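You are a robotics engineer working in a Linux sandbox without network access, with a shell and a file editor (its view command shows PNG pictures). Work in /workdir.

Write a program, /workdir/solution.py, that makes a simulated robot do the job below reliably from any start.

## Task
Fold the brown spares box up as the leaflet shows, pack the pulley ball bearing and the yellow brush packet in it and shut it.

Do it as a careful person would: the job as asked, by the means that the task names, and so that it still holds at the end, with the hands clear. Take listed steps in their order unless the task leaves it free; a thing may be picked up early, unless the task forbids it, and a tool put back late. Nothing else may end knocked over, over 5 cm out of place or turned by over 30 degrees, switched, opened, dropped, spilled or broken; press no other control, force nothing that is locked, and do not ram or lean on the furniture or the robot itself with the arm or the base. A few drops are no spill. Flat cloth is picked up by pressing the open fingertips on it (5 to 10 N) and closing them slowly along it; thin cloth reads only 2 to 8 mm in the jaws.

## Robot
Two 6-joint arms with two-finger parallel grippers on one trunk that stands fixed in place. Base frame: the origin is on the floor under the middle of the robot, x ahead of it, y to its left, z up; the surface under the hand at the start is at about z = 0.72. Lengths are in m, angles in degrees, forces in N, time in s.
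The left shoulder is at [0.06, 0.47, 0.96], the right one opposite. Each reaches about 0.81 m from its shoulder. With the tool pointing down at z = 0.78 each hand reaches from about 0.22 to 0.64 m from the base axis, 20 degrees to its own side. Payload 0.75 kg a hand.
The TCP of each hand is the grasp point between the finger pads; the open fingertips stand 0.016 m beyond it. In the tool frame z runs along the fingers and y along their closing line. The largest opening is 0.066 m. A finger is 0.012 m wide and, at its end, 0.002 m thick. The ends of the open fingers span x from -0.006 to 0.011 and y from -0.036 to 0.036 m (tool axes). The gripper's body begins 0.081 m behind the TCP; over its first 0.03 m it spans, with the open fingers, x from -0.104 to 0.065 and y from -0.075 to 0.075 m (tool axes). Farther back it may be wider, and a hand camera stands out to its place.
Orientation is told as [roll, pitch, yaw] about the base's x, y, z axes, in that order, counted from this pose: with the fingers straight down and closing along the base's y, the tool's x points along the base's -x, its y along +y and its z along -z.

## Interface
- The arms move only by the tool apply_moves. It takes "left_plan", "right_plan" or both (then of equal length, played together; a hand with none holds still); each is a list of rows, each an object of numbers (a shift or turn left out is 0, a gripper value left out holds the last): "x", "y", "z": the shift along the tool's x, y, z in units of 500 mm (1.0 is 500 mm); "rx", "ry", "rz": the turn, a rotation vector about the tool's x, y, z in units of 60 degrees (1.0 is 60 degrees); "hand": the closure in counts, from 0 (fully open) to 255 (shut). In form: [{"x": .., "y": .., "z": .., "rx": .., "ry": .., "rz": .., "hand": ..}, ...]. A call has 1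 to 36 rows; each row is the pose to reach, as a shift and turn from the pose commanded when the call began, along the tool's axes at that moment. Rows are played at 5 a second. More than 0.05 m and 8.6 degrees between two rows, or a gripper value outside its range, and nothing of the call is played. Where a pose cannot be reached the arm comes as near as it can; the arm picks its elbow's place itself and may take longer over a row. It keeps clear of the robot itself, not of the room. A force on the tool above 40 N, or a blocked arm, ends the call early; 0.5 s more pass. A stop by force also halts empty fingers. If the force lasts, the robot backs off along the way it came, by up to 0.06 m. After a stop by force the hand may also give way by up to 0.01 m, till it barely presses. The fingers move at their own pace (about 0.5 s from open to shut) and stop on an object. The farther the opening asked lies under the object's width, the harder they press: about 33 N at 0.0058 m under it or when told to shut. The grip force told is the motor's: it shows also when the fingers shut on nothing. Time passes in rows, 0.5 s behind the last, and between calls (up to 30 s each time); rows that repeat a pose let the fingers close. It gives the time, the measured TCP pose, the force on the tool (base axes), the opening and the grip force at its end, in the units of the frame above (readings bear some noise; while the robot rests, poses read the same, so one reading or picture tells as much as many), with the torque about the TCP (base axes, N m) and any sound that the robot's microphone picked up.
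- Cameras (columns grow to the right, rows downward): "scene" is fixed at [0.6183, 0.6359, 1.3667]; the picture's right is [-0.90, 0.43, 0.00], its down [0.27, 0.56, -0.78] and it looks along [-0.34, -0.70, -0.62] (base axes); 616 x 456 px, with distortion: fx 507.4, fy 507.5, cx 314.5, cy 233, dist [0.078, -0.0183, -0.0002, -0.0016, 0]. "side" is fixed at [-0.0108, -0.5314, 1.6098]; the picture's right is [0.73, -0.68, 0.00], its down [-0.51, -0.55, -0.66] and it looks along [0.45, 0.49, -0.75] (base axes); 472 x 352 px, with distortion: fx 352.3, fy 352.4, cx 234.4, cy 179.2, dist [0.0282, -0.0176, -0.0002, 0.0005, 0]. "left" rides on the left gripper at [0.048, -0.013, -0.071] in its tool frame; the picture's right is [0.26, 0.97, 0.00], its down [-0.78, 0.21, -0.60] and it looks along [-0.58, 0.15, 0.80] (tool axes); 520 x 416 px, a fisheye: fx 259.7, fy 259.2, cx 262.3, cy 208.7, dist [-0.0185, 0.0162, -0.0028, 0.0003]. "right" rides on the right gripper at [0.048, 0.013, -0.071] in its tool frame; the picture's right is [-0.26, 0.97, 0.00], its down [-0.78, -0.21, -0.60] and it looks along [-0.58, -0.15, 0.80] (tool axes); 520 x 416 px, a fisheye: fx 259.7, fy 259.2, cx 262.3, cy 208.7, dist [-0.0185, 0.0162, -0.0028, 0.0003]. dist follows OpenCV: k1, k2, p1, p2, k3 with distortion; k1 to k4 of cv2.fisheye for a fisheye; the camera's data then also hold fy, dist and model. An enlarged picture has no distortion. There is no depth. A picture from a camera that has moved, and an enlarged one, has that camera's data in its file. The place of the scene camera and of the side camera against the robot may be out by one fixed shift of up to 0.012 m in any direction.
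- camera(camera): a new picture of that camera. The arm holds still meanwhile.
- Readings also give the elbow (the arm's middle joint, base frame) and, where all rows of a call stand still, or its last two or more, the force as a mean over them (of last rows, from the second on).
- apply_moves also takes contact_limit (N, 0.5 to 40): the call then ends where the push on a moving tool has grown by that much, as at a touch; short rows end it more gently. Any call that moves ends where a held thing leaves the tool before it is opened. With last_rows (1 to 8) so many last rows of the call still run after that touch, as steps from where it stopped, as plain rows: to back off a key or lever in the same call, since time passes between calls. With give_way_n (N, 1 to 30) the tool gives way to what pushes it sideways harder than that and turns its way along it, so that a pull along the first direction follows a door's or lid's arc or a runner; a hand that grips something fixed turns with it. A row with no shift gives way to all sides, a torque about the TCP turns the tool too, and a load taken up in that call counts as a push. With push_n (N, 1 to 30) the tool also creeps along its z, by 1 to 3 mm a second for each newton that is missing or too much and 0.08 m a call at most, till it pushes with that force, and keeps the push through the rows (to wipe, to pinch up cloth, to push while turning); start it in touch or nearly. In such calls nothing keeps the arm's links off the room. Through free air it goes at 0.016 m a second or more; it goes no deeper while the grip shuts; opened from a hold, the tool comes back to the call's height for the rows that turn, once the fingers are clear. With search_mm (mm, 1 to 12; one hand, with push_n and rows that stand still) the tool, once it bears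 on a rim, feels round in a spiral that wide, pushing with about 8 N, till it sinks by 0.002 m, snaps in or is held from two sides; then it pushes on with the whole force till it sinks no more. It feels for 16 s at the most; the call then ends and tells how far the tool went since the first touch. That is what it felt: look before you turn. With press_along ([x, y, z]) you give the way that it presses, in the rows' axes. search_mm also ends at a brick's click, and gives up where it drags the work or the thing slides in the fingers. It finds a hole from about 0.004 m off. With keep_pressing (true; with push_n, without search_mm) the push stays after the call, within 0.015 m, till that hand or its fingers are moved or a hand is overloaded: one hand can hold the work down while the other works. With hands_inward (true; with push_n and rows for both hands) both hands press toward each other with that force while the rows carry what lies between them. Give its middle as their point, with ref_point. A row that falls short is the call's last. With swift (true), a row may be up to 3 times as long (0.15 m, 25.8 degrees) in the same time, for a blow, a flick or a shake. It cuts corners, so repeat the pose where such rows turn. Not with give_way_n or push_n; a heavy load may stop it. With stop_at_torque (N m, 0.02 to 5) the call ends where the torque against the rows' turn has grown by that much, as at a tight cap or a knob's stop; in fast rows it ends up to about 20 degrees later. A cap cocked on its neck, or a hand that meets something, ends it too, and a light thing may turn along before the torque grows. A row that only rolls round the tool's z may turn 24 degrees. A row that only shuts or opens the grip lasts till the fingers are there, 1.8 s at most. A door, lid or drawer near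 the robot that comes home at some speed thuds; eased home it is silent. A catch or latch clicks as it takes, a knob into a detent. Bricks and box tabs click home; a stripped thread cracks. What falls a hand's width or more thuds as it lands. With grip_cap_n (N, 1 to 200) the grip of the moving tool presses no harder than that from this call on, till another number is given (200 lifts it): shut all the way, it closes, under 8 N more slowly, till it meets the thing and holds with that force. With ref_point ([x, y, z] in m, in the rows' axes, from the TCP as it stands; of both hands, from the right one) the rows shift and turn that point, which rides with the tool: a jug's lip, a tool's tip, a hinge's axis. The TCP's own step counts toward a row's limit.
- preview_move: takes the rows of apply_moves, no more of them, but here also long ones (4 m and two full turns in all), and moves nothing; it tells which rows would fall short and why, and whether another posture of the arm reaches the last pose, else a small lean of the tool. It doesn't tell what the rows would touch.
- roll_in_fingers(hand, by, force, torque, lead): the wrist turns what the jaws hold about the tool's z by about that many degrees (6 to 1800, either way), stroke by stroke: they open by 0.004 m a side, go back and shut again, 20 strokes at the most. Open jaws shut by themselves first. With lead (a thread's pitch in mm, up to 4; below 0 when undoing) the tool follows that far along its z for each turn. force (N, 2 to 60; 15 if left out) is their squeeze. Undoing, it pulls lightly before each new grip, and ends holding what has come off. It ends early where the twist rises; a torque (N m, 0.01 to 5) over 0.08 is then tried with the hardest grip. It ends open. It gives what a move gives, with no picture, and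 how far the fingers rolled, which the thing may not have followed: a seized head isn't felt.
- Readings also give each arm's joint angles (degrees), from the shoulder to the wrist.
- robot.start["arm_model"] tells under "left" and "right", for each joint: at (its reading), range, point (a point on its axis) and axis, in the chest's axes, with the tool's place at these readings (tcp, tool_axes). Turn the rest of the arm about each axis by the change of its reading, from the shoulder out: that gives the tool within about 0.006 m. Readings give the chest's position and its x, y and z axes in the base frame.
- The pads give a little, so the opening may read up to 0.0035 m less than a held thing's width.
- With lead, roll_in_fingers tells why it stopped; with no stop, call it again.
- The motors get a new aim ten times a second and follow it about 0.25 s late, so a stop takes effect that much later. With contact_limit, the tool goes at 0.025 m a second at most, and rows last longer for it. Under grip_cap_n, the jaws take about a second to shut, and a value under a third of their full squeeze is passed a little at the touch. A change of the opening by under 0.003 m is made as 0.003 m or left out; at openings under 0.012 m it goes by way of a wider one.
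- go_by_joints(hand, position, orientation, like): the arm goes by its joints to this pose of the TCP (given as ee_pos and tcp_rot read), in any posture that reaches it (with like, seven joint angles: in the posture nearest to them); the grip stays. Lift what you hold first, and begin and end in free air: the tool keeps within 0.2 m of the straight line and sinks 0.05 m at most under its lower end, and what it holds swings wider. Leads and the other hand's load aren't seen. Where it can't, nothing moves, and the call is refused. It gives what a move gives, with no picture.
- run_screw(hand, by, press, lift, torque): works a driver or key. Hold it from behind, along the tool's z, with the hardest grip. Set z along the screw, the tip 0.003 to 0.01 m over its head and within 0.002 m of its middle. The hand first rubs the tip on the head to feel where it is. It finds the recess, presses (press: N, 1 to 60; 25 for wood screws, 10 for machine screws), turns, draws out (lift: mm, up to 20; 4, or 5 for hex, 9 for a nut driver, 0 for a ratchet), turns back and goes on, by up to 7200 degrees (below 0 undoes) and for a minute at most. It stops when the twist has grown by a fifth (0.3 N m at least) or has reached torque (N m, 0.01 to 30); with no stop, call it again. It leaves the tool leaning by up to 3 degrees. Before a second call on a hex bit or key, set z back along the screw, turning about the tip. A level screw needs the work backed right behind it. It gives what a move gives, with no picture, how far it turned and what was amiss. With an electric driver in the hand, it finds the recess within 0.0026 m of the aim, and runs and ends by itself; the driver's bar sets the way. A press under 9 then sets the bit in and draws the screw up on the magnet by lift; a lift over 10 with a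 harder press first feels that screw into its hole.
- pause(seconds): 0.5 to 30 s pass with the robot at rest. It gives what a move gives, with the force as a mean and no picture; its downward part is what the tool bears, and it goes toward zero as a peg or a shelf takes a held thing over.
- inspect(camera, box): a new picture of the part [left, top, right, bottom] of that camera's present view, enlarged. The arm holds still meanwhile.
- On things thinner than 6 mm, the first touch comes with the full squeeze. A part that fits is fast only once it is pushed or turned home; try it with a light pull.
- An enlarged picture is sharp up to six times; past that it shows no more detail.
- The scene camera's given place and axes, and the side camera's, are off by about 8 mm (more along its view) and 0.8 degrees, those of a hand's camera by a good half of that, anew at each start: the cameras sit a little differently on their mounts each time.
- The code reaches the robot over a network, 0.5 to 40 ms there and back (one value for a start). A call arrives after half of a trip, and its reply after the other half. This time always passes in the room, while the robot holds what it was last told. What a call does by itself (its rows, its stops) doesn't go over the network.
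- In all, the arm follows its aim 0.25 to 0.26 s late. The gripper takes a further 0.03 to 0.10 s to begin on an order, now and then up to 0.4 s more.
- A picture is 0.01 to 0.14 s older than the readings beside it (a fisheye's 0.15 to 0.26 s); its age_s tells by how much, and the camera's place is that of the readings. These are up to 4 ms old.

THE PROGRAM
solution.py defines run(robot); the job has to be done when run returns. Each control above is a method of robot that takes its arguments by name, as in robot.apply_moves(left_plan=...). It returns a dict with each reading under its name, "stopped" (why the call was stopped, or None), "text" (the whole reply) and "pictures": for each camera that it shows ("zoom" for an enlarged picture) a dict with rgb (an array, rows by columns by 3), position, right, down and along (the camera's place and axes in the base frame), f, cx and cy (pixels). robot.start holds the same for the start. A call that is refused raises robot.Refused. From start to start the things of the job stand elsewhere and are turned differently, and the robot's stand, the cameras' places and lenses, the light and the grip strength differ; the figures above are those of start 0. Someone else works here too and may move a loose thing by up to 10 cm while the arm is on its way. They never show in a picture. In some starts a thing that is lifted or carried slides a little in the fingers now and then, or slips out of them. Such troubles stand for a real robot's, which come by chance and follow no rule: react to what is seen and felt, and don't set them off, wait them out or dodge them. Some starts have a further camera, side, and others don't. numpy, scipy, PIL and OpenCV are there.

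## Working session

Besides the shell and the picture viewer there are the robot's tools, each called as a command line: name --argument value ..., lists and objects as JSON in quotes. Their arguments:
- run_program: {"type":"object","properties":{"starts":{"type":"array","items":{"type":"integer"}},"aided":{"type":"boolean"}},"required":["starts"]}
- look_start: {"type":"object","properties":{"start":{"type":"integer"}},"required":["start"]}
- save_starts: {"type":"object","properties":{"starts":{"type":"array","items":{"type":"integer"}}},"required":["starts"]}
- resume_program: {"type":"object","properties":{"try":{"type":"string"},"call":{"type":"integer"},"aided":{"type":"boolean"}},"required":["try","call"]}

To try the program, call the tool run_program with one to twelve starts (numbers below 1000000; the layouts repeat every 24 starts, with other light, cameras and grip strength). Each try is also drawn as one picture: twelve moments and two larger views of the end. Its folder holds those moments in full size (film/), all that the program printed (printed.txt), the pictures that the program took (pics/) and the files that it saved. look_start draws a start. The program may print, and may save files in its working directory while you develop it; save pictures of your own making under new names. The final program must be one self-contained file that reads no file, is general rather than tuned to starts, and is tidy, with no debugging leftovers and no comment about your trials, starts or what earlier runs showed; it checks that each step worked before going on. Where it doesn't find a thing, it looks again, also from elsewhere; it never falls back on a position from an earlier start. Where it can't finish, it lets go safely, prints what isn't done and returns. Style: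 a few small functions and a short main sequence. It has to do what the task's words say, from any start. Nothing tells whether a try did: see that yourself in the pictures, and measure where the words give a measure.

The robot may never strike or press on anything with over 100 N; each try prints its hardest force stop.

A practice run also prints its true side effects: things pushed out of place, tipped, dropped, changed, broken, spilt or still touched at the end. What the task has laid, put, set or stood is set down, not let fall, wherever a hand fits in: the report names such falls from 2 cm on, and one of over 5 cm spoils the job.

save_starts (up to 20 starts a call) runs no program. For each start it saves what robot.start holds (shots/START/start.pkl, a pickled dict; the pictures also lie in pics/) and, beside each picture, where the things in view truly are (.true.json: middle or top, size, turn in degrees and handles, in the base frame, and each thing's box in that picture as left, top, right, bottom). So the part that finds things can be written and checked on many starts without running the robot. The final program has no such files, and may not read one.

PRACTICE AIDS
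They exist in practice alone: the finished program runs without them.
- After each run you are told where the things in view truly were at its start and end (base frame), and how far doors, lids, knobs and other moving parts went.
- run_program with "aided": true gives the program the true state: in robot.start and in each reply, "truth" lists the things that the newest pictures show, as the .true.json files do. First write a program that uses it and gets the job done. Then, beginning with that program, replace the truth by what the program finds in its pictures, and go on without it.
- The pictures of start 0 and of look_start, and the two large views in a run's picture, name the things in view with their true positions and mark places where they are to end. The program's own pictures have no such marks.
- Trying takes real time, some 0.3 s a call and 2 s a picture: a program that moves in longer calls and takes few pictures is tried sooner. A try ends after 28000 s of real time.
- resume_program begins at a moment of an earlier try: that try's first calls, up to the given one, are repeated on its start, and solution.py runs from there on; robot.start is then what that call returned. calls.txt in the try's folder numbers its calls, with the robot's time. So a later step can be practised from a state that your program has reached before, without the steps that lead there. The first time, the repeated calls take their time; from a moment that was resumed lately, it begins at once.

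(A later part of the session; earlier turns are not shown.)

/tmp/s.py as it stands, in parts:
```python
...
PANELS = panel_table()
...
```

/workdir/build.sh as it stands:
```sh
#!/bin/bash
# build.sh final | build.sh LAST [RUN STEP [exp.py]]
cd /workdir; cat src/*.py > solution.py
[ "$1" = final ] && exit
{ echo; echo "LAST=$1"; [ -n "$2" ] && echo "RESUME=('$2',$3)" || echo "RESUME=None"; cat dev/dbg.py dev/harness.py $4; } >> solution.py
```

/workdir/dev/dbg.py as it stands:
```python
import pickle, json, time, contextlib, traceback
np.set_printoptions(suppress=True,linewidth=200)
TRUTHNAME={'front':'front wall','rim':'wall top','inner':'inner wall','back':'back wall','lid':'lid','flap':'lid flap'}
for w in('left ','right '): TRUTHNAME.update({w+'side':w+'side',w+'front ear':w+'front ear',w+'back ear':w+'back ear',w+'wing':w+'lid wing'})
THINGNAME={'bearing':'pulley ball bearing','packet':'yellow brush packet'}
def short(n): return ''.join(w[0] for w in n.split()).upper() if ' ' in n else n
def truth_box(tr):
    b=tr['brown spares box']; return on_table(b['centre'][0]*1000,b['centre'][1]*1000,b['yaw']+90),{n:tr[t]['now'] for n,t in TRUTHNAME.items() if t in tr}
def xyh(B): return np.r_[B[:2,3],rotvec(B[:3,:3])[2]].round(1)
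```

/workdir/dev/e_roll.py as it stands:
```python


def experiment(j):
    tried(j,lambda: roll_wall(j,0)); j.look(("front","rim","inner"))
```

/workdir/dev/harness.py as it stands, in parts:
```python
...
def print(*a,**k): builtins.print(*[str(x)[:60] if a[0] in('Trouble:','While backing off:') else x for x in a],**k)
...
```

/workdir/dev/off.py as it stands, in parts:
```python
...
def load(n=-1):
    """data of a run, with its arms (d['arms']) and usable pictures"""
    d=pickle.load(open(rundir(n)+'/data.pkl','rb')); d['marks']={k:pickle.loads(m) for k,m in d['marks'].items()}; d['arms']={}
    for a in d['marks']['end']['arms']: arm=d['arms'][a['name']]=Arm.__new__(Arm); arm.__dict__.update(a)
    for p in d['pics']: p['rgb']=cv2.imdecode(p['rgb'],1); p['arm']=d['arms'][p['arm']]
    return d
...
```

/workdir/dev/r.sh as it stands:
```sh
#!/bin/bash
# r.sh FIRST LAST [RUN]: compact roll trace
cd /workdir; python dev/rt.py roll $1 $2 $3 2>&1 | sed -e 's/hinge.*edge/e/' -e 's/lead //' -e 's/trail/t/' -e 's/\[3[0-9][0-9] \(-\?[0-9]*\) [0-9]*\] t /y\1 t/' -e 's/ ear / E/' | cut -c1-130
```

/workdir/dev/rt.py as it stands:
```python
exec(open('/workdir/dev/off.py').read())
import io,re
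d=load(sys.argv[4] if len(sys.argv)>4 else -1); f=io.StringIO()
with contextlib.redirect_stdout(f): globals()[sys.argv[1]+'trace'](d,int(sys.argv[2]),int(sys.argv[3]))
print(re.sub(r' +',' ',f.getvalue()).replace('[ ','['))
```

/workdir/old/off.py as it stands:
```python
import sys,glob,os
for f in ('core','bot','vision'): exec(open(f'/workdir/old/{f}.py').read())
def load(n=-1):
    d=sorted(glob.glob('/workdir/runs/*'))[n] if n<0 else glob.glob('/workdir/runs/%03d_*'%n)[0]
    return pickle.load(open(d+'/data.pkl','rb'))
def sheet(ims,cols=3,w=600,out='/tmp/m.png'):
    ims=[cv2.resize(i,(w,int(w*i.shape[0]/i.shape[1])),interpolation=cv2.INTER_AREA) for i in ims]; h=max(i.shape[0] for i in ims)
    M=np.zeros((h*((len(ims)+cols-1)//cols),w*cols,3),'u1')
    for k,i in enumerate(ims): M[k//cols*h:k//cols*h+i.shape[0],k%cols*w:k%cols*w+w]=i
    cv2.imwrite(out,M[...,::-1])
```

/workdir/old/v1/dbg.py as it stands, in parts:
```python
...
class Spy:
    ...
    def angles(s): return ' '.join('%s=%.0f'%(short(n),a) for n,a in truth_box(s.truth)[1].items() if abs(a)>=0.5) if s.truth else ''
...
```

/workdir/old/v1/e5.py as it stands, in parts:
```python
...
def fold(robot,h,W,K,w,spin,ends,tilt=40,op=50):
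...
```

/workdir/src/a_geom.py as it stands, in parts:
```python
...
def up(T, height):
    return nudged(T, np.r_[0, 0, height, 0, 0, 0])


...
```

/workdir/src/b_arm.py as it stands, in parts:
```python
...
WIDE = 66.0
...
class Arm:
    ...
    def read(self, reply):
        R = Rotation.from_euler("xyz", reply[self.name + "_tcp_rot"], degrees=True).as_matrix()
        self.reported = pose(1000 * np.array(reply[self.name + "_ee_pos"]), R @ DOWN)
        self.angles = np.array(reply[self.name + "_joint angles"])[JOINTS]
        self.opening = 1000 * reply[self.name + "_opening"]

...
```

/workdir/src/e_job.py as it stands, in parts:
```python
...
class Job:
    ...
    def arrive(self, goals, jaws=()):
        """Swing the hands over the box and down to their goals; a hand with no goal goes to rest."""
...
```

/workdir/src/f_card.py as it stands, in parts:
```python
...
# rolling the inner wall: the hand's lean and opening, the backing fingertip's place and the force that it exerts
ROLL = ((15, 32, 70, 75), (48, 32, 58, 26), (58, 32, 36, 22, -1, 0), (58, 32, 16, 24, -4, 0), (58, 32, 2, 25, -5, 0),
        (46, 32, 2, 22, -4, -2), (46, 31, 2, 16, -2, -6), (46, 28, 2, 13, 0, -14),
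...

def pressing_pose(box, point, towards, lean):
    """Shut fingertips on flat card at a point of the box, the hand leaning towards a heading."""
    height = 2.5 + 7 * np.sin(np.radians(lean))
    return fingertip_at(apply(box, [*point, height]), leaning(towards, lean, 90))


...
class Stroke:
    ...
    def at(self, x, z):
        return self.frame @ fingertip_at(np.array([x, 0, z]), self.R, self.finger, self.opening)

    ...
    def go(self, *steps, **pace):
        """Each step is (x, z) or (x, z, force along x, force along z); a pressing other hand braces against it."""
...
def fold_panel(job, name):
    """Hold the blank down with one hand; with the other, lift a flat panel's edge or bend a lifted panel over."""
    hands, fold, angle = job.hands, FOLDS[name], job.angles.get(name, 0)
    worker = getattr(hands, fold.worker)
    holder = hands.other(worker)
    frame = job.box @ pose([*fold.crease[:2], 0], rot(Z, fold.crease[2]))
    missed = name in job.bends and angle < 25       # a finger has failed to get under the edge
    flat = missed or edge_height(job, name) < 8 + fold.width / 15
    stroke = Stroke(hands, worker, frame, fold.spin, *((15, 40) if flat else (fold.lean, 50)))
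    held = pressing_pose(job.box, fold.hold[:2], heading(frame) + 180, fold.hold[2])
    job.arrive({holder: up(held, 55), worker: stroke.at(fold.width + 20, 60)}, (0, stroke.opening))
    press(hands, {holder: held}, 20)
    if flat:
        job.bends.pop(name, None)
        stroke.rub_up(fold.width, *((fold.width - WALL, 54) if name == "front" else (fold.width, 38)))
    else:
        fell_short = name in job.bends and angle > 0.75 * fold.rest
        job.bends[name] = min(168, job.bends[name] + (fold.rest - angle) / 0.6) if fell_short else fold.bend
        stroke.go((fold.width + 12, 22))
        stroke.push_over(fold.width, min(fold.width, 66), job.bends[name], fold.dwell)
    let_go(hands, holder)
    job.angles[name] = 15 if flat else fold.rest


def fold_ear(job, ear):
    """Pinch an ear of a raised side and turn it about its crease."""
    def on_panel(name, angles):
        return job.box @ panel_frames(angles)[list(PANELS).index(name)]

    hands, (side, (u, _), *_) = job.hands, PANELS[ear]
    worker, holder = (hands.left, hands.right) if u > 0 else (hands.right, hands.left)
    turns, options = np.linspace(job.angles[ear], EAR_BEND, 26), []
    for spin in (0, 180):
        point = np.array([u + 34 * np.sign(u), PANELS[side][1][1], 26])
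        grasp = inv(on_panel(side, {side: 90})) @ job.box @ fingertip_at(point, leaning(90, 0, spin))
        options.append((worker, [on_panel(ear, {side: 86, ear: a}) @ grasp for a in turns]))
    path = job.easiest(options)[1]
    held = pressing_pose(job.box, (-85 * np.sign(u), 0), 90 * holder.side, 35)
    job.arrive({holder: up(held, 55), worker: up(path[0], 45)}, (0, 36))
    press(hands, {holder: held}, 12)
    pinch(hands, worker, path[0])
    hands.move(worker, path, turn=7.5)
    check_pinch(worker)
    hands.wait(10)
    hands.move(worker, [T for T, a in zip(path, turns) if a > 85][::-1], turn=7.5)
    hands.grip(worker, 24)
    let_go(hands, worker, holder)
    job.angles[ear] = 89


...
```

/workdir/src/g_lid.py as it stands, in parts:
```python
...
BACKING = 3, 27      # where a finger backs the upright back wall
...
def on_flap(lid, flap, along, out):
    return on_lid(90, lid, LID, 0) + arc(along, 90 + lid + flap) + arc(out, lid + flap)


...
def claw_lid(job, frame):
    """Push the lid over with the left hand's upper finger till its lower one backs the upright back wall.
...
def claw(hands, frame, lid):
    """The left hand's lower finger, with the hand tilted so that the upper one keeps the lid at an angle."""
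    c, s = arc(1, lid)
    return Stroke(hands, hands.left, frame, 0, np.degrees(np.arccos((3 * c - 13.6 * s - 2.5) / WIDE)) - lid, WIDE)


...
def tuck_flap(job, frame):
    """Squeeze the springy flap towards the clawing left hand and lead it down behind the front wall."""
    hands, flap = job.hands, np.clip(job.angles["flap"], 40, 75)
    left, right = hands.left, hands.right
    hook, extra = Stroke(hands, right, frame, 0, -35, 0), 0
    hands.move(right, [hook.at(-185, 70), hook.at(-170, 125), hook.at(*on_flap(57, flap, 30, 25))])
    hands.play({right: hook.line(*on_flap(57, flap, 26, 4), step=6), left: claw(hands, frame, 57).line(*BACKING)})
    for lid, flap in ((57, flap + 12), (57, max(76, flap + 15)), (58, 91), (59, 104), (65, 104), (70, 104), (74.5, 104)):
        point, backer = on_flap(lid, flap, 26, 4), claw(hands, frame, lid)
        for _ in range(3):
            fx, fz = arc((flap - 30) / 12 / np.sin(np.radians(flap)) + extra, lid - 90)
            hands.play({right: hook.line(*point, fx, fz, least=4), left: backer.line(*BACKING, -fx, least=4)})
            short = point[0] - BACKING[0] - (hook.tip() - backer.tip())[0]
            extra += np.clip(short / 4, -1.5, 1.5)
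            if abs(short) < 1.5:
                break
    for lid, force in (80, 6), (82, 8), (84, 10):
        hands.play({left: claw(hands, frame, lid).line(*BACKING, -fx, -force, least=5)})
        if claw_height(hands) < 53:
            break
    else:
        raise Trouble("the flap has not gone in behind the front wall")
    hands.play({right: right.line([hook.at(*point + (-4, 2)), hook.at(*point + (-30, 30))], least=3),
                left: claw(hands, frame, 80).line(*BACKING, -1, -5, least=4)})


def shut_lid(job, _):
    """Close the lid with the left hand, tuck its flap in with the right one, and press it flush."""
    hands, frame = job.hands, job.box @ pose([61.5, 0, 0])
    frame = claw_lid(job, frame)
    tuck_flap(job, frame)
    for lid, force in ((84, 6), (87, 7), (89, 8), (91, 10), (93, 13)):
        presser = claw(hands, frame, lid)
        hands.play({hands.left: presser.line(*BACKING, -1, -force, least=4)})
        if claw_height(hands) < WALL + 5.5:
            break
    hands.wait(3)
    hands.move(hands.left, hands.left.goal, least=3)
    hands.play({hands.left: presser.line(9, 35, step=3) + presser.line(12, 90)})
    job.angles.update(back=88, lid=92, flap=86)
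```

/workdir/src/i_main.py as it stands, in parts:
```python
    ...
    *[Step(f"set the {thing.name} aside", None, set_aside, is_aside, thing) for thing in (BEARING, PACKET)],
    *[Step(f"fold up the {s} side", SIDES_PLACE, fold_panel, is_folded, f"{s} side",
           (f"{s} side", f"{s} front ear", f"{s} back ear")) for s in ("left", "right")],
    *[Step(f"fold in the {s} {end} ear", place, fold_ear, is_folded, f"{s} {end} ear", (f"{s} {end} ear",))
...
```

```bash
cd /workdir && for s in 52 54 69 57 44; do awk '/STEP 5/,/STEP 8/' runs/070_start$s/log.txt | grep look | head -5 | tr -s ' ' | cut -c1-120; echo; done; cat > /tmp/f.py <<'EOF'
exec(open('/workdir/dev/off.py').read())
for r in sorted(glob.glob('/workdir/runs/%s_*'%sys.argv[1])):
    d=pickle.load(open(r+'/data.pkl','rb'))
    if 10 not in d['marks']: continue
    n0,n1=(pickle.loads(d['marks'][k])['n'] for k in (9,10))
    E=[e for e in d['log'] if n0<e['n']<=n1 and 'left_opening' in e]
    i=next(k for k,e in enumerate(E) if e['truth'][1]['front']<2 and e['call']=='pause')
    f=lambda e:'%.0f/%.0f/%.0f'%tuple(e['truth'][1][k] for k in('front','rim','inner'))+('E%.0f'%e['truth'][1]['left front ear'] if e['truth'][1]['left front ear']>92 else '')
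    c=[k-i for k,e in enumerate(E) if 'click' in (e.get('heard') or '')]
    print(r[-2:],*[f(E[i+k]) for k in (0,6,10,11,12,13,14,17,18)],c)
EOF
python /tmp/f.py 070
```

```text
 #227 look [386.2 -2. 89.8] off [ 0.2 2. -0.2] pur 0.99 LBE=89(85) RBE=15(-14)
 #239 look [330.4 17.2 89.4] off [-0.6 2.2 0.4] pur 0.99 RBE=15(-14)
 #254 look [332.3 15.5 89.5] off [-0.7 1.5 0.5] pur 0.99 RFE=89(90) LBE=89(85) RBE=15(-14)
 #270 look [332.2 15.3 89.5] off [-0.8 1.3 0.5] pur 0.99 RBE=-9(-7) LBE=89(85) RS=83(72)
 #285 look [333. 16.1 89.6] off [0. 1.1 0.6] pur 0.99 RBE=89(88) LBE=89(85)

 #228 look [386.8 -0.1 90.3] off [-0.2 3.9 0.3] pur 0.99 LBE=89(89) RFE=-2(-16) RBE=11(-16)
 #240 look [331.7 12.9 90.9] off [-0.3 2.9 0.9] pur 0.98 RFE=-2(-16) RBE=11(-16)
 #255 look [332.1 11.7 90.6] off [0.1 2.7 0.6] pur 0.99 RFE=89(89) RBE=11(-16)
 #271 look [333. 13.5 90.8] off [0. 3.5 0.8] pur 0.99 RBE=-9(-8) RS=82(76)
 #286 look [333.9 14.9 91. ] off [-0.1 2.9 0. ] pur 0.99 RBE=89(88)

 #176 look [386.8 -1.3 89.9] off [1.8 5.7 0.9] pur 0.98 LBE=89(86) RFE=-0(-24) RBE=5(-24)
 #188 look [329.1 15.2 90.1] off [2.1 5.2 0.1] pur 0.98 RFE=-0(-24) RBE=5(-24)
 #203 look [329.7 15.3 90.3] off [1.7 5.3 0.3] pur 0.99 RFE=89(89) RBE=5(-24)
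 #219 look [330.3 15.8 90.4] off [2.3 5.8 0.4] pur 0.99 RBE=-11(-12) RS=84(74)
 #234 look [330.3 16.8 90.5] off [2.3 5.8 0.5] pur 0.99 RBE=89(86) LFE=89(85)

 #195 look [385.4 -3.7 89.4] off [-1.6 -0.7 -0.6] pur 0.99 LBE=89(90) RBE=7(-12)
 #207 look [328.6 16.3 89.9] off [-1.4 -0.7 -0.1] pur 0.99 RBE=7(-12)
 #222 look [329.3 15. 89.7] off [-1.7 -1. -0.3] pur 0.99 RFE=89(90) RBE=7(-12)
 #237 look [329.9 16.8 89.9] off [-1.1 -0.2 -0.1] pur 1.00 RBE=89(87)

 #192 look [386.5 0.6 89.8] off [ 4.5 0.6 -0.2] pur 0.99 LBE=89(86)
 #204 look [330. 13.9 89.7] off [ 4. 0.9 -0.3] pur 0.99 
 #219 look [330.2 13.5 89.6] off [ 4.2 0.5 -0.4] pur 0.99 RFE=89(89)
 #234 look [330.7 14.8 90. ] off [3.7 0.8 0. ] pur 0.99 RBE=89(89)

44 -0/95/30 42/47/15 75/56/21 90/48/22 89/65/27 91/87/33E95 88/98/41 88/98/59 88/98/59 [30]
46 -0/107/13 41/52/2 78/62/5 91/54/5E99 92/64/11E103 92/65/18E103 92/65/25E102 50/52/11 50/52/11 [78]
47 -0/98/28 44/46/15 77/55/21 91/52/22E94 91/63/29E96 91/72/34E97 91/72/38E97 88/97/47 88/97/60 [38]
48 -0/109/10 43/52/-0 81/62/2 92/60/3E103 92/61/12E104 92/63/23E103 92/63/30E103 88/96/62 88/96/62 [24]
49 -0/108/10 43/54/-1 79/61/0 91/61/1E99 91/69/6E101 91/98/8E95 91/98/9E95 90/98/50 90/98/55 [37]
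51 -0/89/39 43/44/16 75/53/25 91/44/24 91/61/31 90/84/40 88/98/44 88/98/58 88/98/59 [25]
52 -0/100/26 45/46/15 73/58/22 91/48/22 91/65/27E93 91/88/35E94 88/97/42 88/97/56 88/97/56 [30]
54 -0/107/12 42/53/-0 80/61/1 91/62/2E96 91/81/3E96 91/95/11E96 91/96/9E96 90/99/46 89/98/57 [27]
57 -0/106/14 45/48/3 81/55/5 91/56/6E95 91/69/11E97 91/82/16E99 89/98/30 88/97/43 88/98/58 [26]
65 -0/96/31 44/49/16 67/60/25 90/49/24 91/62/28E94 90/83/35E94 88/96/42 88/97/60 88/97/60 [25]
69 -0/108/14 44/50/5 78/58/8 91/57/8E94 91/72/13E96 91/87/14E95 90/99/25E93 88/96/39 88/98/41 [27]
```

```bash
cd /workdir && dev/r.sh 331 352 070_start47 | cut -c1-110; dev/r.sh 332 352 070_start49 | cut -c1-110
```

```text
331 [-16 25] [-15 23] t [0 21] F [-3 0] op17 | 88 97 60 E89 e [-21 7] y14 t1 
332 [-15 25] [-15 23] t [1 21] F [6 3] op17 | 88 97 60 E89 e [-21 7] y14 t1 
333 [-15 26] [-14 24] t [2 26] F [12 3] op17 | 88 97 60 E89 e [-21 7] y14 t2 
334 [-16 27] [-14 24] t [1 27] F [11 2] op16 | 88 97 60 E89 e [-21 7] y14 t2 
335 [-15 27] [-14 24] t [0 27] F [15 4] op16 | 88 96 61 E89 e [-21 7] y13 t1 
336 [-12 26] [-13 24] t [2 26] F [-11 -7] op15 | 89 89 70 E89 e [-19 7] y14 t0 
337 [-12 29] [-12 24] t [1 29] F [15 6] op13 | 89 83 80 E90 e [-17 7] y14 t0 
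338 [-11 28] [-11 24] t [1 28] F [-10 -3] op12 | 90 72 97 E91 e [-14 7] y14 t0 
339 [-11 28] [-11 24] t [1 28] F [-10 -4] op12 | 90 72 96 E91 e [-13 7] y14 t0 
340 [-14 12] [-13 13] t [1 12] F [2 1] op15 | 89 75 94 E89 e [-13 7] y14 t0 
341 [-15 12] [-13 13] t [2 12] F [1 1] op16 | 88 77 90 E89 e [-14 7] y14 t0 
342 [-15 22] [-14 24] t [1 22] F [-7 -10] op16 | 88 77 91 E89 e [-14 7] y13 t4 
343 [-13 25] [-12 24] t [-1 25] F [-13 -8] op12 | 89 72 99 E89 e [-12 7] y13 t5 
344 [-11 26] [-11 24] t [-2 26] F [14 0] op9 | 90 70 108 E90 e [-8 6] y13 t5 
345 [-9 25] [-10 24] t [0 25] F [3 2] op10 | 90 70 108 E90 e [-8 6] y14 t4 
346 [-9 9] [-10 13] t [1 9] F [0 1] op10 | 90 70 108 E90 e [-8 6] y14 t0 
347 [-14 9] [-13 13] t [1 9] F [5 -2] op15 | 89 73 98 E90 e [-12 7] y14 t0 
348 [-15 23] [-13 24] t [0 23] F [-12 -10] op15 | 89 73 97 E90 e [-13 7] y14 t6 
349 [-11 24] [-10 24] t [-1 24] F [-4 -4] op10 | 90 70 107 E90 e [-8 6] y14 t6 
350 [-10 24] [-10 24] t [0 24] F [-1 -4] op10 | 90 70 109 E90 e [-7 6] y14 t7 
351 [-8 7] [-10 13] t [0 7] F [7 1] op9 | 90 80 101 E90 e [-6 5] y13 t0 click, click
352 [-22 8] [-21 13] t [7 9] F [1 -3] op30 | 89 79 99 E90 e [-7 5] y13 t0 

332 [-19 26] [-16 24] t [-2 26] F [11 1] op17 | 90 98 55 E90 e [-23 7] y13 t1 
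333 [-18 26] [-16 24] t [-2 26] F [14 3] op16 | 90 98 56 E90 e [-22 7] y13 t2 
334 [-17 28] [-15 24] t [-2 28] F [14 3] op15 | 88 98 59 E90 e [-21 7] y13 t1 
335 [-15 26] [-14 24] t [-1 26] F [-13 -5] op15 | 89 93 64 E90 e [-21 7] y14 t0 
336 [-14 28] [-14 24] t [0 28] F [17 5] op14 | 88 94 65 E89 e [-20 7] y14 t0 
337 [-15 29] [-13 24] t [-1 29] F [-12 -4] op13 | 90 87 72 E90 e [-20 7] y14 t0 
338 [-14 29] [-14 24] t [-1 29] F [-12 -5] op14 | 89 88 71 E90 e [-20 7] y14 t0 
339 [-18 18] [-15 13] t [0 17] F [10 4] op18 | 88 92 68 E89 e [-20 7] y14 t0 
340 [-18 18] [-15 13] t [-1 18] F [6 5] op18 | 88 91 68 E89 e [-20 7] y14 t0 
341 [-19 24] [-15 24] t [-1 24] F [-13 -11] op17 | 88 91 69 E89 e [-19 7] y14 t3 
342 [-18 26] [-15 24] t [-2 25] F [-13 -10] op16 | 88 88 74 E89 e [-18 7] y13 t4 
343 [-15 27] [-14 24] t [-2 27] F [13 2] op13 | 89 75 95 E89 e [-13 7] y13 t3 
344 [-11 23] [-11 24] t [-1 23] F [-15 -8] op10 | 90 70 106 E90 e [-9 6] y14 t1 
345 [-10 24] [-11 24] t [-1 24] F [-4 -8] op9 | 90 70 108 E90 e [-8 6] y14 t2 
346 [-10 8] [-12 13] t [-1 8] F [-2 -2] op9 | 90 71 109 E90 e [-6 6] y13 t0 
347 [-14 9] [-15 13] t [1 9] F [-2 -1] op15 | 90 70 108 E90 e [-8 6] y13 t0 
348 [-16 26] [-15 24] t [-1 25] F [-8 -7] op15 | 90 70 108 E90 e [-8 6] y13 t0 
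349 [-10 26] [-11 24] t [-2 26] F [-2 0] op8 | 90 68 112 E90 e [-6 7] y13 t0 
350 [-11 26] [-12 24] t [-2 26] F [-6 0] op9 | 90 68 112 E90 e [-6 7] y13 t0 
351 [-9 3] [-12 13] t [-1 3] F [-5 -5] op9 | 89 85 96 E90 e [-6 5] y13 t0 click, click
352 [-19 3] [-22 13] t [11 3] F [-2 -4] op30 | 89 84 95 E90 e [-7 5] y13 t0 
```

```bash
cd /workdir && python - <<'EOF'
s=open('src/f_card.py').read()
a=s.index('ROLL = ('); b=s.index('def pressing_pose')
s=s[:a]+'''ROLL = ((15, 32, 70, 75), (48, 32, 58, 26), (58, 32, 36, 22, -1, 0), (58, 32, 17, 24, -4, 0), (58, 32, 7, 25, -4, 0),
        (46, 34, 7, 22, -3, -3), (36, 31, 5, 18, -2, -6), (24, 24, 3, 18, -1, -3), (12, 18, 2, 21), (0, 14, 2, 24))


'''+s[b:]
s=s.replace('''    job.angles[name] = 15 if flat else fold.rest
''','''    job.angles[name] = 15 if flat else fold.rest
    if "side" in name and not flat:      # this has levered its ears outwards
        job.angles.update({ear: -14 for ear, (parent, *_) in PANELS.items() if parent == name})
''')
s=s.replace("job.arrive({holder: up(held, 55), worker: up(path[0], 45)}, (0, 36))","job.arrive({holder: up(held, 55), worker: up(path[0], 45)}, (0, 42))")
open('src/f_card.py','w').write(s)
s=open('src/i_main.py').read()
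s=s.replace('''fold_panel, is_folded, f"{s} side",
           (f"{s} side", f"{s} front ear", f"{s} back ear")) for s in ("left", "right")],''','''fold_panel, is_folded, f"{s} side", (f"{s} side",))
      for s in ("left", "right")],''')
open('src/i_main.py','w').write(s)
s=open('src/g_lid.py').read()
s=s.replace("hook.at(*on_flap(57, flap, 30, 25))","hook.at(*on_flap(57, flap, 24, 25))").replace("on_flap(57, flap, 26, 4)","on_flap(57, flap, 21, 4)").replace("on_flap(lid, flap, 26, 4)","on_flap(lid, flap, 21, 4)").replace("(flap - 30) / 12 /","(flap - 30) / 11 /")
s=s.replace('''    frame = claw_lid(job, frame)
    tuck_flap(job, frame)
''','''    if job.angles["back"] + job.angles["lid"] > 155:      # only ajar
        presser = claw(hands, frame, 76)
        job.arrive({hands.left: presser.at(15, 80)}, [WIDE])
        presser.go((10, 35), BACKING, step=5)
    else:
        frame = claw_lid(job, frame)
        job.angles.update(back=51, lid=42)      # where it springs back to, should the flap not go in
        tuck_flap(job, frame)
''')
open('src/g_lid.py','w').write(s)
EOF
./build.sh 9 062_start26 9 dev/e_roll.py
```

```text
(no output)
```

resume_program --try "062_start26" --call 264 --aided true

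```text
start 26: the program ran to its end; ended at 655 s after 46 calls; force stops 0; side effects: none; picture: runs/071_start26/film.png
truly, at the start (base frame, m): brown spares box middle [0.382, 0.117, 0.721], turned -118.0 degrees; pulley ball bearing middle [0.453, 0.305, 0.731], turned 26.0 degrees; brown spares box inside top [0.384, 0.116, 0.723], turned -118.0 degrees; yellow brush packet middle [0.482, -0.14, 0.731], turned 180.0 degrees; brown spares box left front ear middle [0.357, 0.244, 0.721], turned to -0.0 degrees (shut 90.0, open 0.0); brown spares box right back ear middle [0.406, -0.01, 0.721], turned to 0.0 degrees (shut 90.0, open 0.0); brown spares box right side middle [0.335, 0.027, 0.721], turned to 0.0 degrees (shut 90.0, open 0.0); brown spares box left side middle [0.43, 0.206, 0.721], turned to 0.0 degrees (shut 90.0, open 0.0); brown spares box right lid wing middle [0.481, -0.039, 0.721], turned to 0.0 degrees (shut 90.0, open 0.0); brown spares box inner wall middle [0.27, 0.176, 0.721], turned to 0.0 degrees (shut 90.0, open 0.0); brown spares box wall top middle [0.29, 0.165, 0.721], turned to -0.0 degrees (shut 90.0, open 0.0); brown spares box front wall middle [0.31, 0.155, 0.721], turned to -0.0 degrees (shut 90.0, open 0.0); brown spares box right front ear middle [0.262, 0.066, 0.721], turned to -0.0 degrees (shut 90.0, open 0.0); brown spares box back wall middle [0.454, 0.078, 0.721], turned to -0.0 degrees (shut 90.0, open 0.0); brown spares box left back ear middle [0.501, 0.168, 0.721], turned to 0.0 degrees (shut 90.0, open 0.0); brown spares box lid middle [0.521, 0.043, 0.721], turned to -0.0 degrees (shut 90.0, open 0.0)
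truly, at the end (base frame, m): brown spares box middle [0.342, 0.018, 0.722], turned 0.0 degrees; pulley ball bearing middle [0.474, 0.352, 0.731], turned 26.0 degrees; brown spares box inside top [0.342, 0.019, 0.723], turned 0.0 degrees; yellow brush packet middle [0.523, -0.237, 0.731], turned 179.0 degrees; brown spares box wall top middle [0.342, -0.041, 0.761], turned to 83.7 degrees (shut 90.0, open 0.0); brown spares box left front ear middle [0.284, -0.041, 0.741], turned to 89.5 degrees (shut 90.0, open 0.0); brown spares box front wall middle [0.342, -0.044, 0.741], turned to 89.2 degrees (shut 90.0, open 0.0); brown spares box inner wall middle [0.342, -0.037, 0.742], turned to 95.2 degrees (shut 90.0, open 0.0); brown spares box right front ear middle [0.4, -0.041, 0.741], turned to 89.5 degrees (shut 90.0, open 0.0); brown spares box lid middle [0.341, 0.175, 0.722], turned to -0.1 degrees (shut 90.0, open 0.0); brown spares box left side middle [0.26, 0.017, 0.741], turned to 88.6 degrees (shut 90.0, open 0.0); brown spares box left back ear middle [0.282, 0.077, 0.741], turned to 86.1 degrees (shut 90.0, open 0.0); brown spares box left lid wing middle [0.25, 0.177, 0.722], turned to 0.0 degrees (shut 90.0, open 0.0); brown spares box back wall middle [0.341, 0.099, 0.722], turned to 0.0 degrees (shut 90.0, open 0.0); brown spares box lid flap middle [0.341, 0.246, 0.722], turned to -0.0 degrees (shut 90.0, open 0.0); brown spares box right back ear middle [0.401, 0.078, 0.741], turned to 85.8 degrees (shut 90.0, open 0.0)
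truly, parts that move: brown spares box left front ear turns from 90 (shut) to 0 (open) degrees: -0 at the start, -0 to 91.5 on the way, 89.5 at the end; brown spares box right back ear turns from 90 (shut) to 0 (open) degrees: 0 at the start, 0 to 85.9 on the way, 85.8 at the end; brown spares box right side turns from 90 (shut) to 0 (open) degrees: 0 at the start, 0 to 89.9 on the way, 88.6 at the end; brown spares box left side turns from 90 (shut) to 0 (open) degrees: 0 at the start, 0 to 89.9 on the way, 88.6 at the end; brown spares box right lid wing turns from 90 (shut) to 0 (open) degrees: 0 at the start, 0 to 0 on the way, 0 at the end; brown spares box inner wall turns from 90 (shut) to 0 (open) degrees: 0 at the start, 0 to 108.9 on the way, 95.2 at the end; brown spares box wall top turns from 90 (shut) to 0 (open) degrees: -0 at the start, -0 to 96 on the way, 83.7 at the end; brown spares box front wall turns from 90 (shut) to 0 (open) degrees: -0 at the start, -0.3 to 90.4 on the way, 89.2 at the end
```

```bash
cd /workdir && dev/r.sh 285 300 | cut -c1-110
```

```text
285 [18 47] [18 49] t [35 20] F [5 7] op32 | 51 51 23 E89 e [2 68] y17 t0 
286 [-4 51] [-1 51] t [13 23] F [7 7] op32 | 74 57 25 E89 e [-27 60] y17 t0 
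287 [-14 51] [-10 51] t [2 25] F [6 4] op30 | 85 53 26 E89 e [-37 55] y17 t0 
288 [-20 46] [-18 47] t [4 21] F [1 -5] op34 | 83 66 30 E89 e [-38 45] y17 t0 
289 [-24 38] [-21 37] t [2 19] F [6 6] op32 | 87 77 37 E92 e [-39 30] y17 t0 
290 [-21 27] [-21 28] t [2 17] F [2 2] op25 | 87 92 45 E89 e [-31 15] y17 t0 
291 [-22 28] [-21 28] t [1 17] F [3 1] op26 | 87 92 44 E89 e [-32 16] y17 t0 
292 [-21 27] [-20 28] t [0 18] F [7 2] op24 | 87 93 47 E89 e [-30 14] y17 t0 
293 [-18 26] [-17 25] t [1 22] F [12 2] op19 | 88 96 54 E90 e [-25 9] y17 t1 
294 [-16 26] [-14 24] t [0 26] F [14 2] op16 | 88 96 61 E89 e [-21 7] y17 t1 
295 [-15 26] [-14 24] t [0 26] F [3 3] op15 | 88 96 62 E89 e [-21 7] y17 t1 
296 [-14 29] [-12 24] t [0 29] F [16 6] op15 | 88 95 62 E89 e [-21 7] y18 t2 
297 [-13 27] [-11 24] t [0 27] F [-12 -4] op13 | 90 79 84 E90 e [-17 7] y18 t0 
298 [-9 28] [-9 24] t [0 28] F [16 4] op9 | 90 69 109 E90 e [-8 6] y18 t0 
299 [-9 28] [-9 24] t [0 28] F [15 3] op9 | 90 69 109 E90 e [-8 6] y18 t0 
300 [-8 14] [-9 13] t [1 14] F [13 4] op9 | 90 85 96 E90 e [-6 5] y18 t0 click, click
```

```bash
cd /workdir && python - <<'EOF'
s=open('src/f_card.py').read()
a=s.index('ROLL = ('); b=s.index('def pressing_pose')
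s=s[:a]+'''ROLL = ((15, 32, 70, 75), (48, 32, 58, 26), (58, 32, 36, 22, -1, 0), (58, 32, 17, 24, -4, 0), (58, 32, 7, 25, -4, 0),
        (46, 34, 7, 22, -3, -3), (36, 31, 5, 18, -2, -6), (24, 24, 3, 17, -1, -3), (10, 20, 2, 18), (0, 20, 2, 15),
        (0, 0, -4, 15), (0, 14, 2, 15), (0, 14, 2, 24))


'''+s[b:]
open('src/f_card.py','w').write(s)
EOF
./build.sh 9 062_start26 9 dev/e_roll.py
```

```text
(no output)
```

resume_program --try "062_start26" --call 264 --aided true

```text
start 26: the program ran to its end; ended at 603 s after 21 calls; force stops 1, the hardest at 40 N; side effects: none; picture: runs/072_start26/film.png
truly, at the start (base frame, m): brown spares box middle [0.382, 0.117, 0.721], turned -118.0 degrees; pulley ball bearing middle [0.453, 0.305, 0.731], turned 26.0 degrees; brown spares box inside top [0.384, 0.116, 0.723], turned -118.0 degrees; yellow brush packet middle [0.482, -0.14, 0.731], turned 180.0 degrees; brown spares box left front ear middle [0.357, 0.244, 0.721], turned to -0.0 degrees (shut 90.0, open 0.0); brown spares box right back ear middle [0.406, -0.01, 0.721], turned to 0.0 degrees (shut 90.0, open 0.0); brown spares box right side middle [0.335, 0.027, 0.721], turned to 0.0 degrees (shut 90.0, open 0.0); brown spares box left side middle [0.43, 0.206, 0.721], turned to 0.0 degrees (shut 90.0, open 0.0); brown spares box right lid wing middle [0.481, -0.039, 0.721], turned to 0.0 degrees (shut 90.0, open 0.0); brown spares box inner wall middle [0.27, 0.176, 0.721], turned to 0.0 degrees (shut 90.0, open 0.0); brown spares box wall top middle [0.29, 0.165, 0.721], turned to -0.0 degrees (shut 90.0, open 0.0); brown spares box front wall middle [0.31, 0.155, 0.721], turned to -0.0 degrees (shut 90.0, open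 0.0); brown spares box right front ear middle [0.262, 0.066, 0.721], turned to -0.0 degrees (shut 90.0, open 0.0); brown spares box back wall middle [0.454, 0.078, 0.721], turned to -0.0 degrees (shut 90.0, open 0.0); brown spares box left back ear middle [0.501, 0.168, 0.721], turned to 0.0 degrees (shut 90.0, open 0.0); brown spares box lid middle [0.521, 0.043, 0.721], turned to -0.0 degrees (shut 90.0, open 0.0)
truly, at the end (base frame, m): brown spares box middle [0.339, 0.018, 0.721], turned 0.0 degrees; pulley ball bearing middle [0.474, 0.352, 0.731], turned 26.0 degrees; brown spares box inside top [0.339, 0.019, 0.723], turned 0.0 degrees; yellow brush packet middle [0.523, -0.237, 0.731], turned 179.0 degrees; brown spares box inner wall middle [0.338, -0.095, 0.753], turned to 31.4 degrees (shut 90.0, open 0.0); brown spares box left front ear middle [0.28, -0.041, 0.743], turned to 88.3 degrees (shut 90.0, open 0.0); brown spares box wall top middle [0.338, -0.085, 0.733], turned to 22.1 degrees (shut 90.0, open 0.0); brown spares box front wall middle [0.339, -0.063, 0.726], turned to 13.8 degrees (shut 90.0, open 0.0); brown spares box left back ear middle [0.278, 0.078, 0.743], turned to 86.2 degrees (shut 90.0, open 0.0); brown spares box right front ear middle [0.398, -0.041, 0.743], turned to 89.5 degrees (shut 90.0, open 0.0); brown spares box lid middle [0.34, 0.175, 0.722], turned to -0.1 degrees (shut 90.0, open 0.0); brown spares box back wall middle [0.339, 0.099, 0.722], turned to 0.1 degrees (shut 90.0, open 0.0); brown spares box left side middle [0.256, 0.018, 0.741], turned to 85.3 degrees (shut 90.0, open 0.0); brown spares box left lid wing middle [0.249, 0.178, 0.722], turned to 0.0 degrees (shut 90.0, open 0.0); brown spares box right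 back ear middle [0.4, 0.077, 0.743], turned to 85.9 degrees (shut 90.0, open 0.0); brown spares box lid flap middle [0.34, 0.247, 0.722], turned to -0.0 degrees (shut 90.0, open 0.0)
truly, parts that move: brown spares box left front ear turns from 90 (shut) to 0 (open) degrees: -0 at the start, -0 to 88.3 on the way, 88.3 at the end; brown spares box right back ear turns from 90 (shut) to 0 (open) degrees: 0 at the start, 0 to 85.9 on the way, 85.9 at the end; brown spares box right side turns from 90 (shut) to 0 (open) degrees: 0 at the start, 0 to 85.5 on the way, 85.5 at the end; brown spares box left side turns from 90 (shut) to 0 (open) degrees: 0 at the start, 0 to 85.4 on the way, 85.3 at the end; brown spares box right lid wing turns from 90 (shut) to 0 (open) degrees: 0 at the start, 0 to 0 on the way, 0 at the end; brown spares box inner wall turns from 90 (shut) to 0 (open) degrees: 0 at the start, 0 to 35.2 on the way, 31.4 at the end; brown spares box wall top turns from 90 (shut) to 0 (open) degrees: -0 at the start, -0 to 49.5 on the way, 22.1 at the end; brown spares box front wall turns from 90 (shut) to 0 (open) degrees: -0 at the start, -0.2 to 70.6 on the way, 13.8 at the end
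```

```bash
cd /workdir && dev/r.sh 290 305 | cut -c1-110
```

```text
(no output)
```

```bash
cd /workdir && wc -l src/*.py && cat build.sh
```

```text
  105 src/a_geom.py
  239 src/b_arm.py
   87 src/c_blank.py
  272 src/d_vision.py
  123 src/e_job.py
  274 src/f_card.py
  140 src/g_lid.py
   72 src/h_things.py
   82 src/i_main.py
 1394 total
#!/bin/bash
# build.sh final | build.sh LAST [RUN STEP [exp.py]]
cd /workdir; cat src/*.py > solution.py
[ "$1" = final ] && exit
{ echo; echo "LAST=$1"; [ -n "$2" ] && echo "RESUME=('$2',$3)" || echo "RESUME=None"; cat dev/dbg.py dev/harness.py $4; } >> solution.py
```

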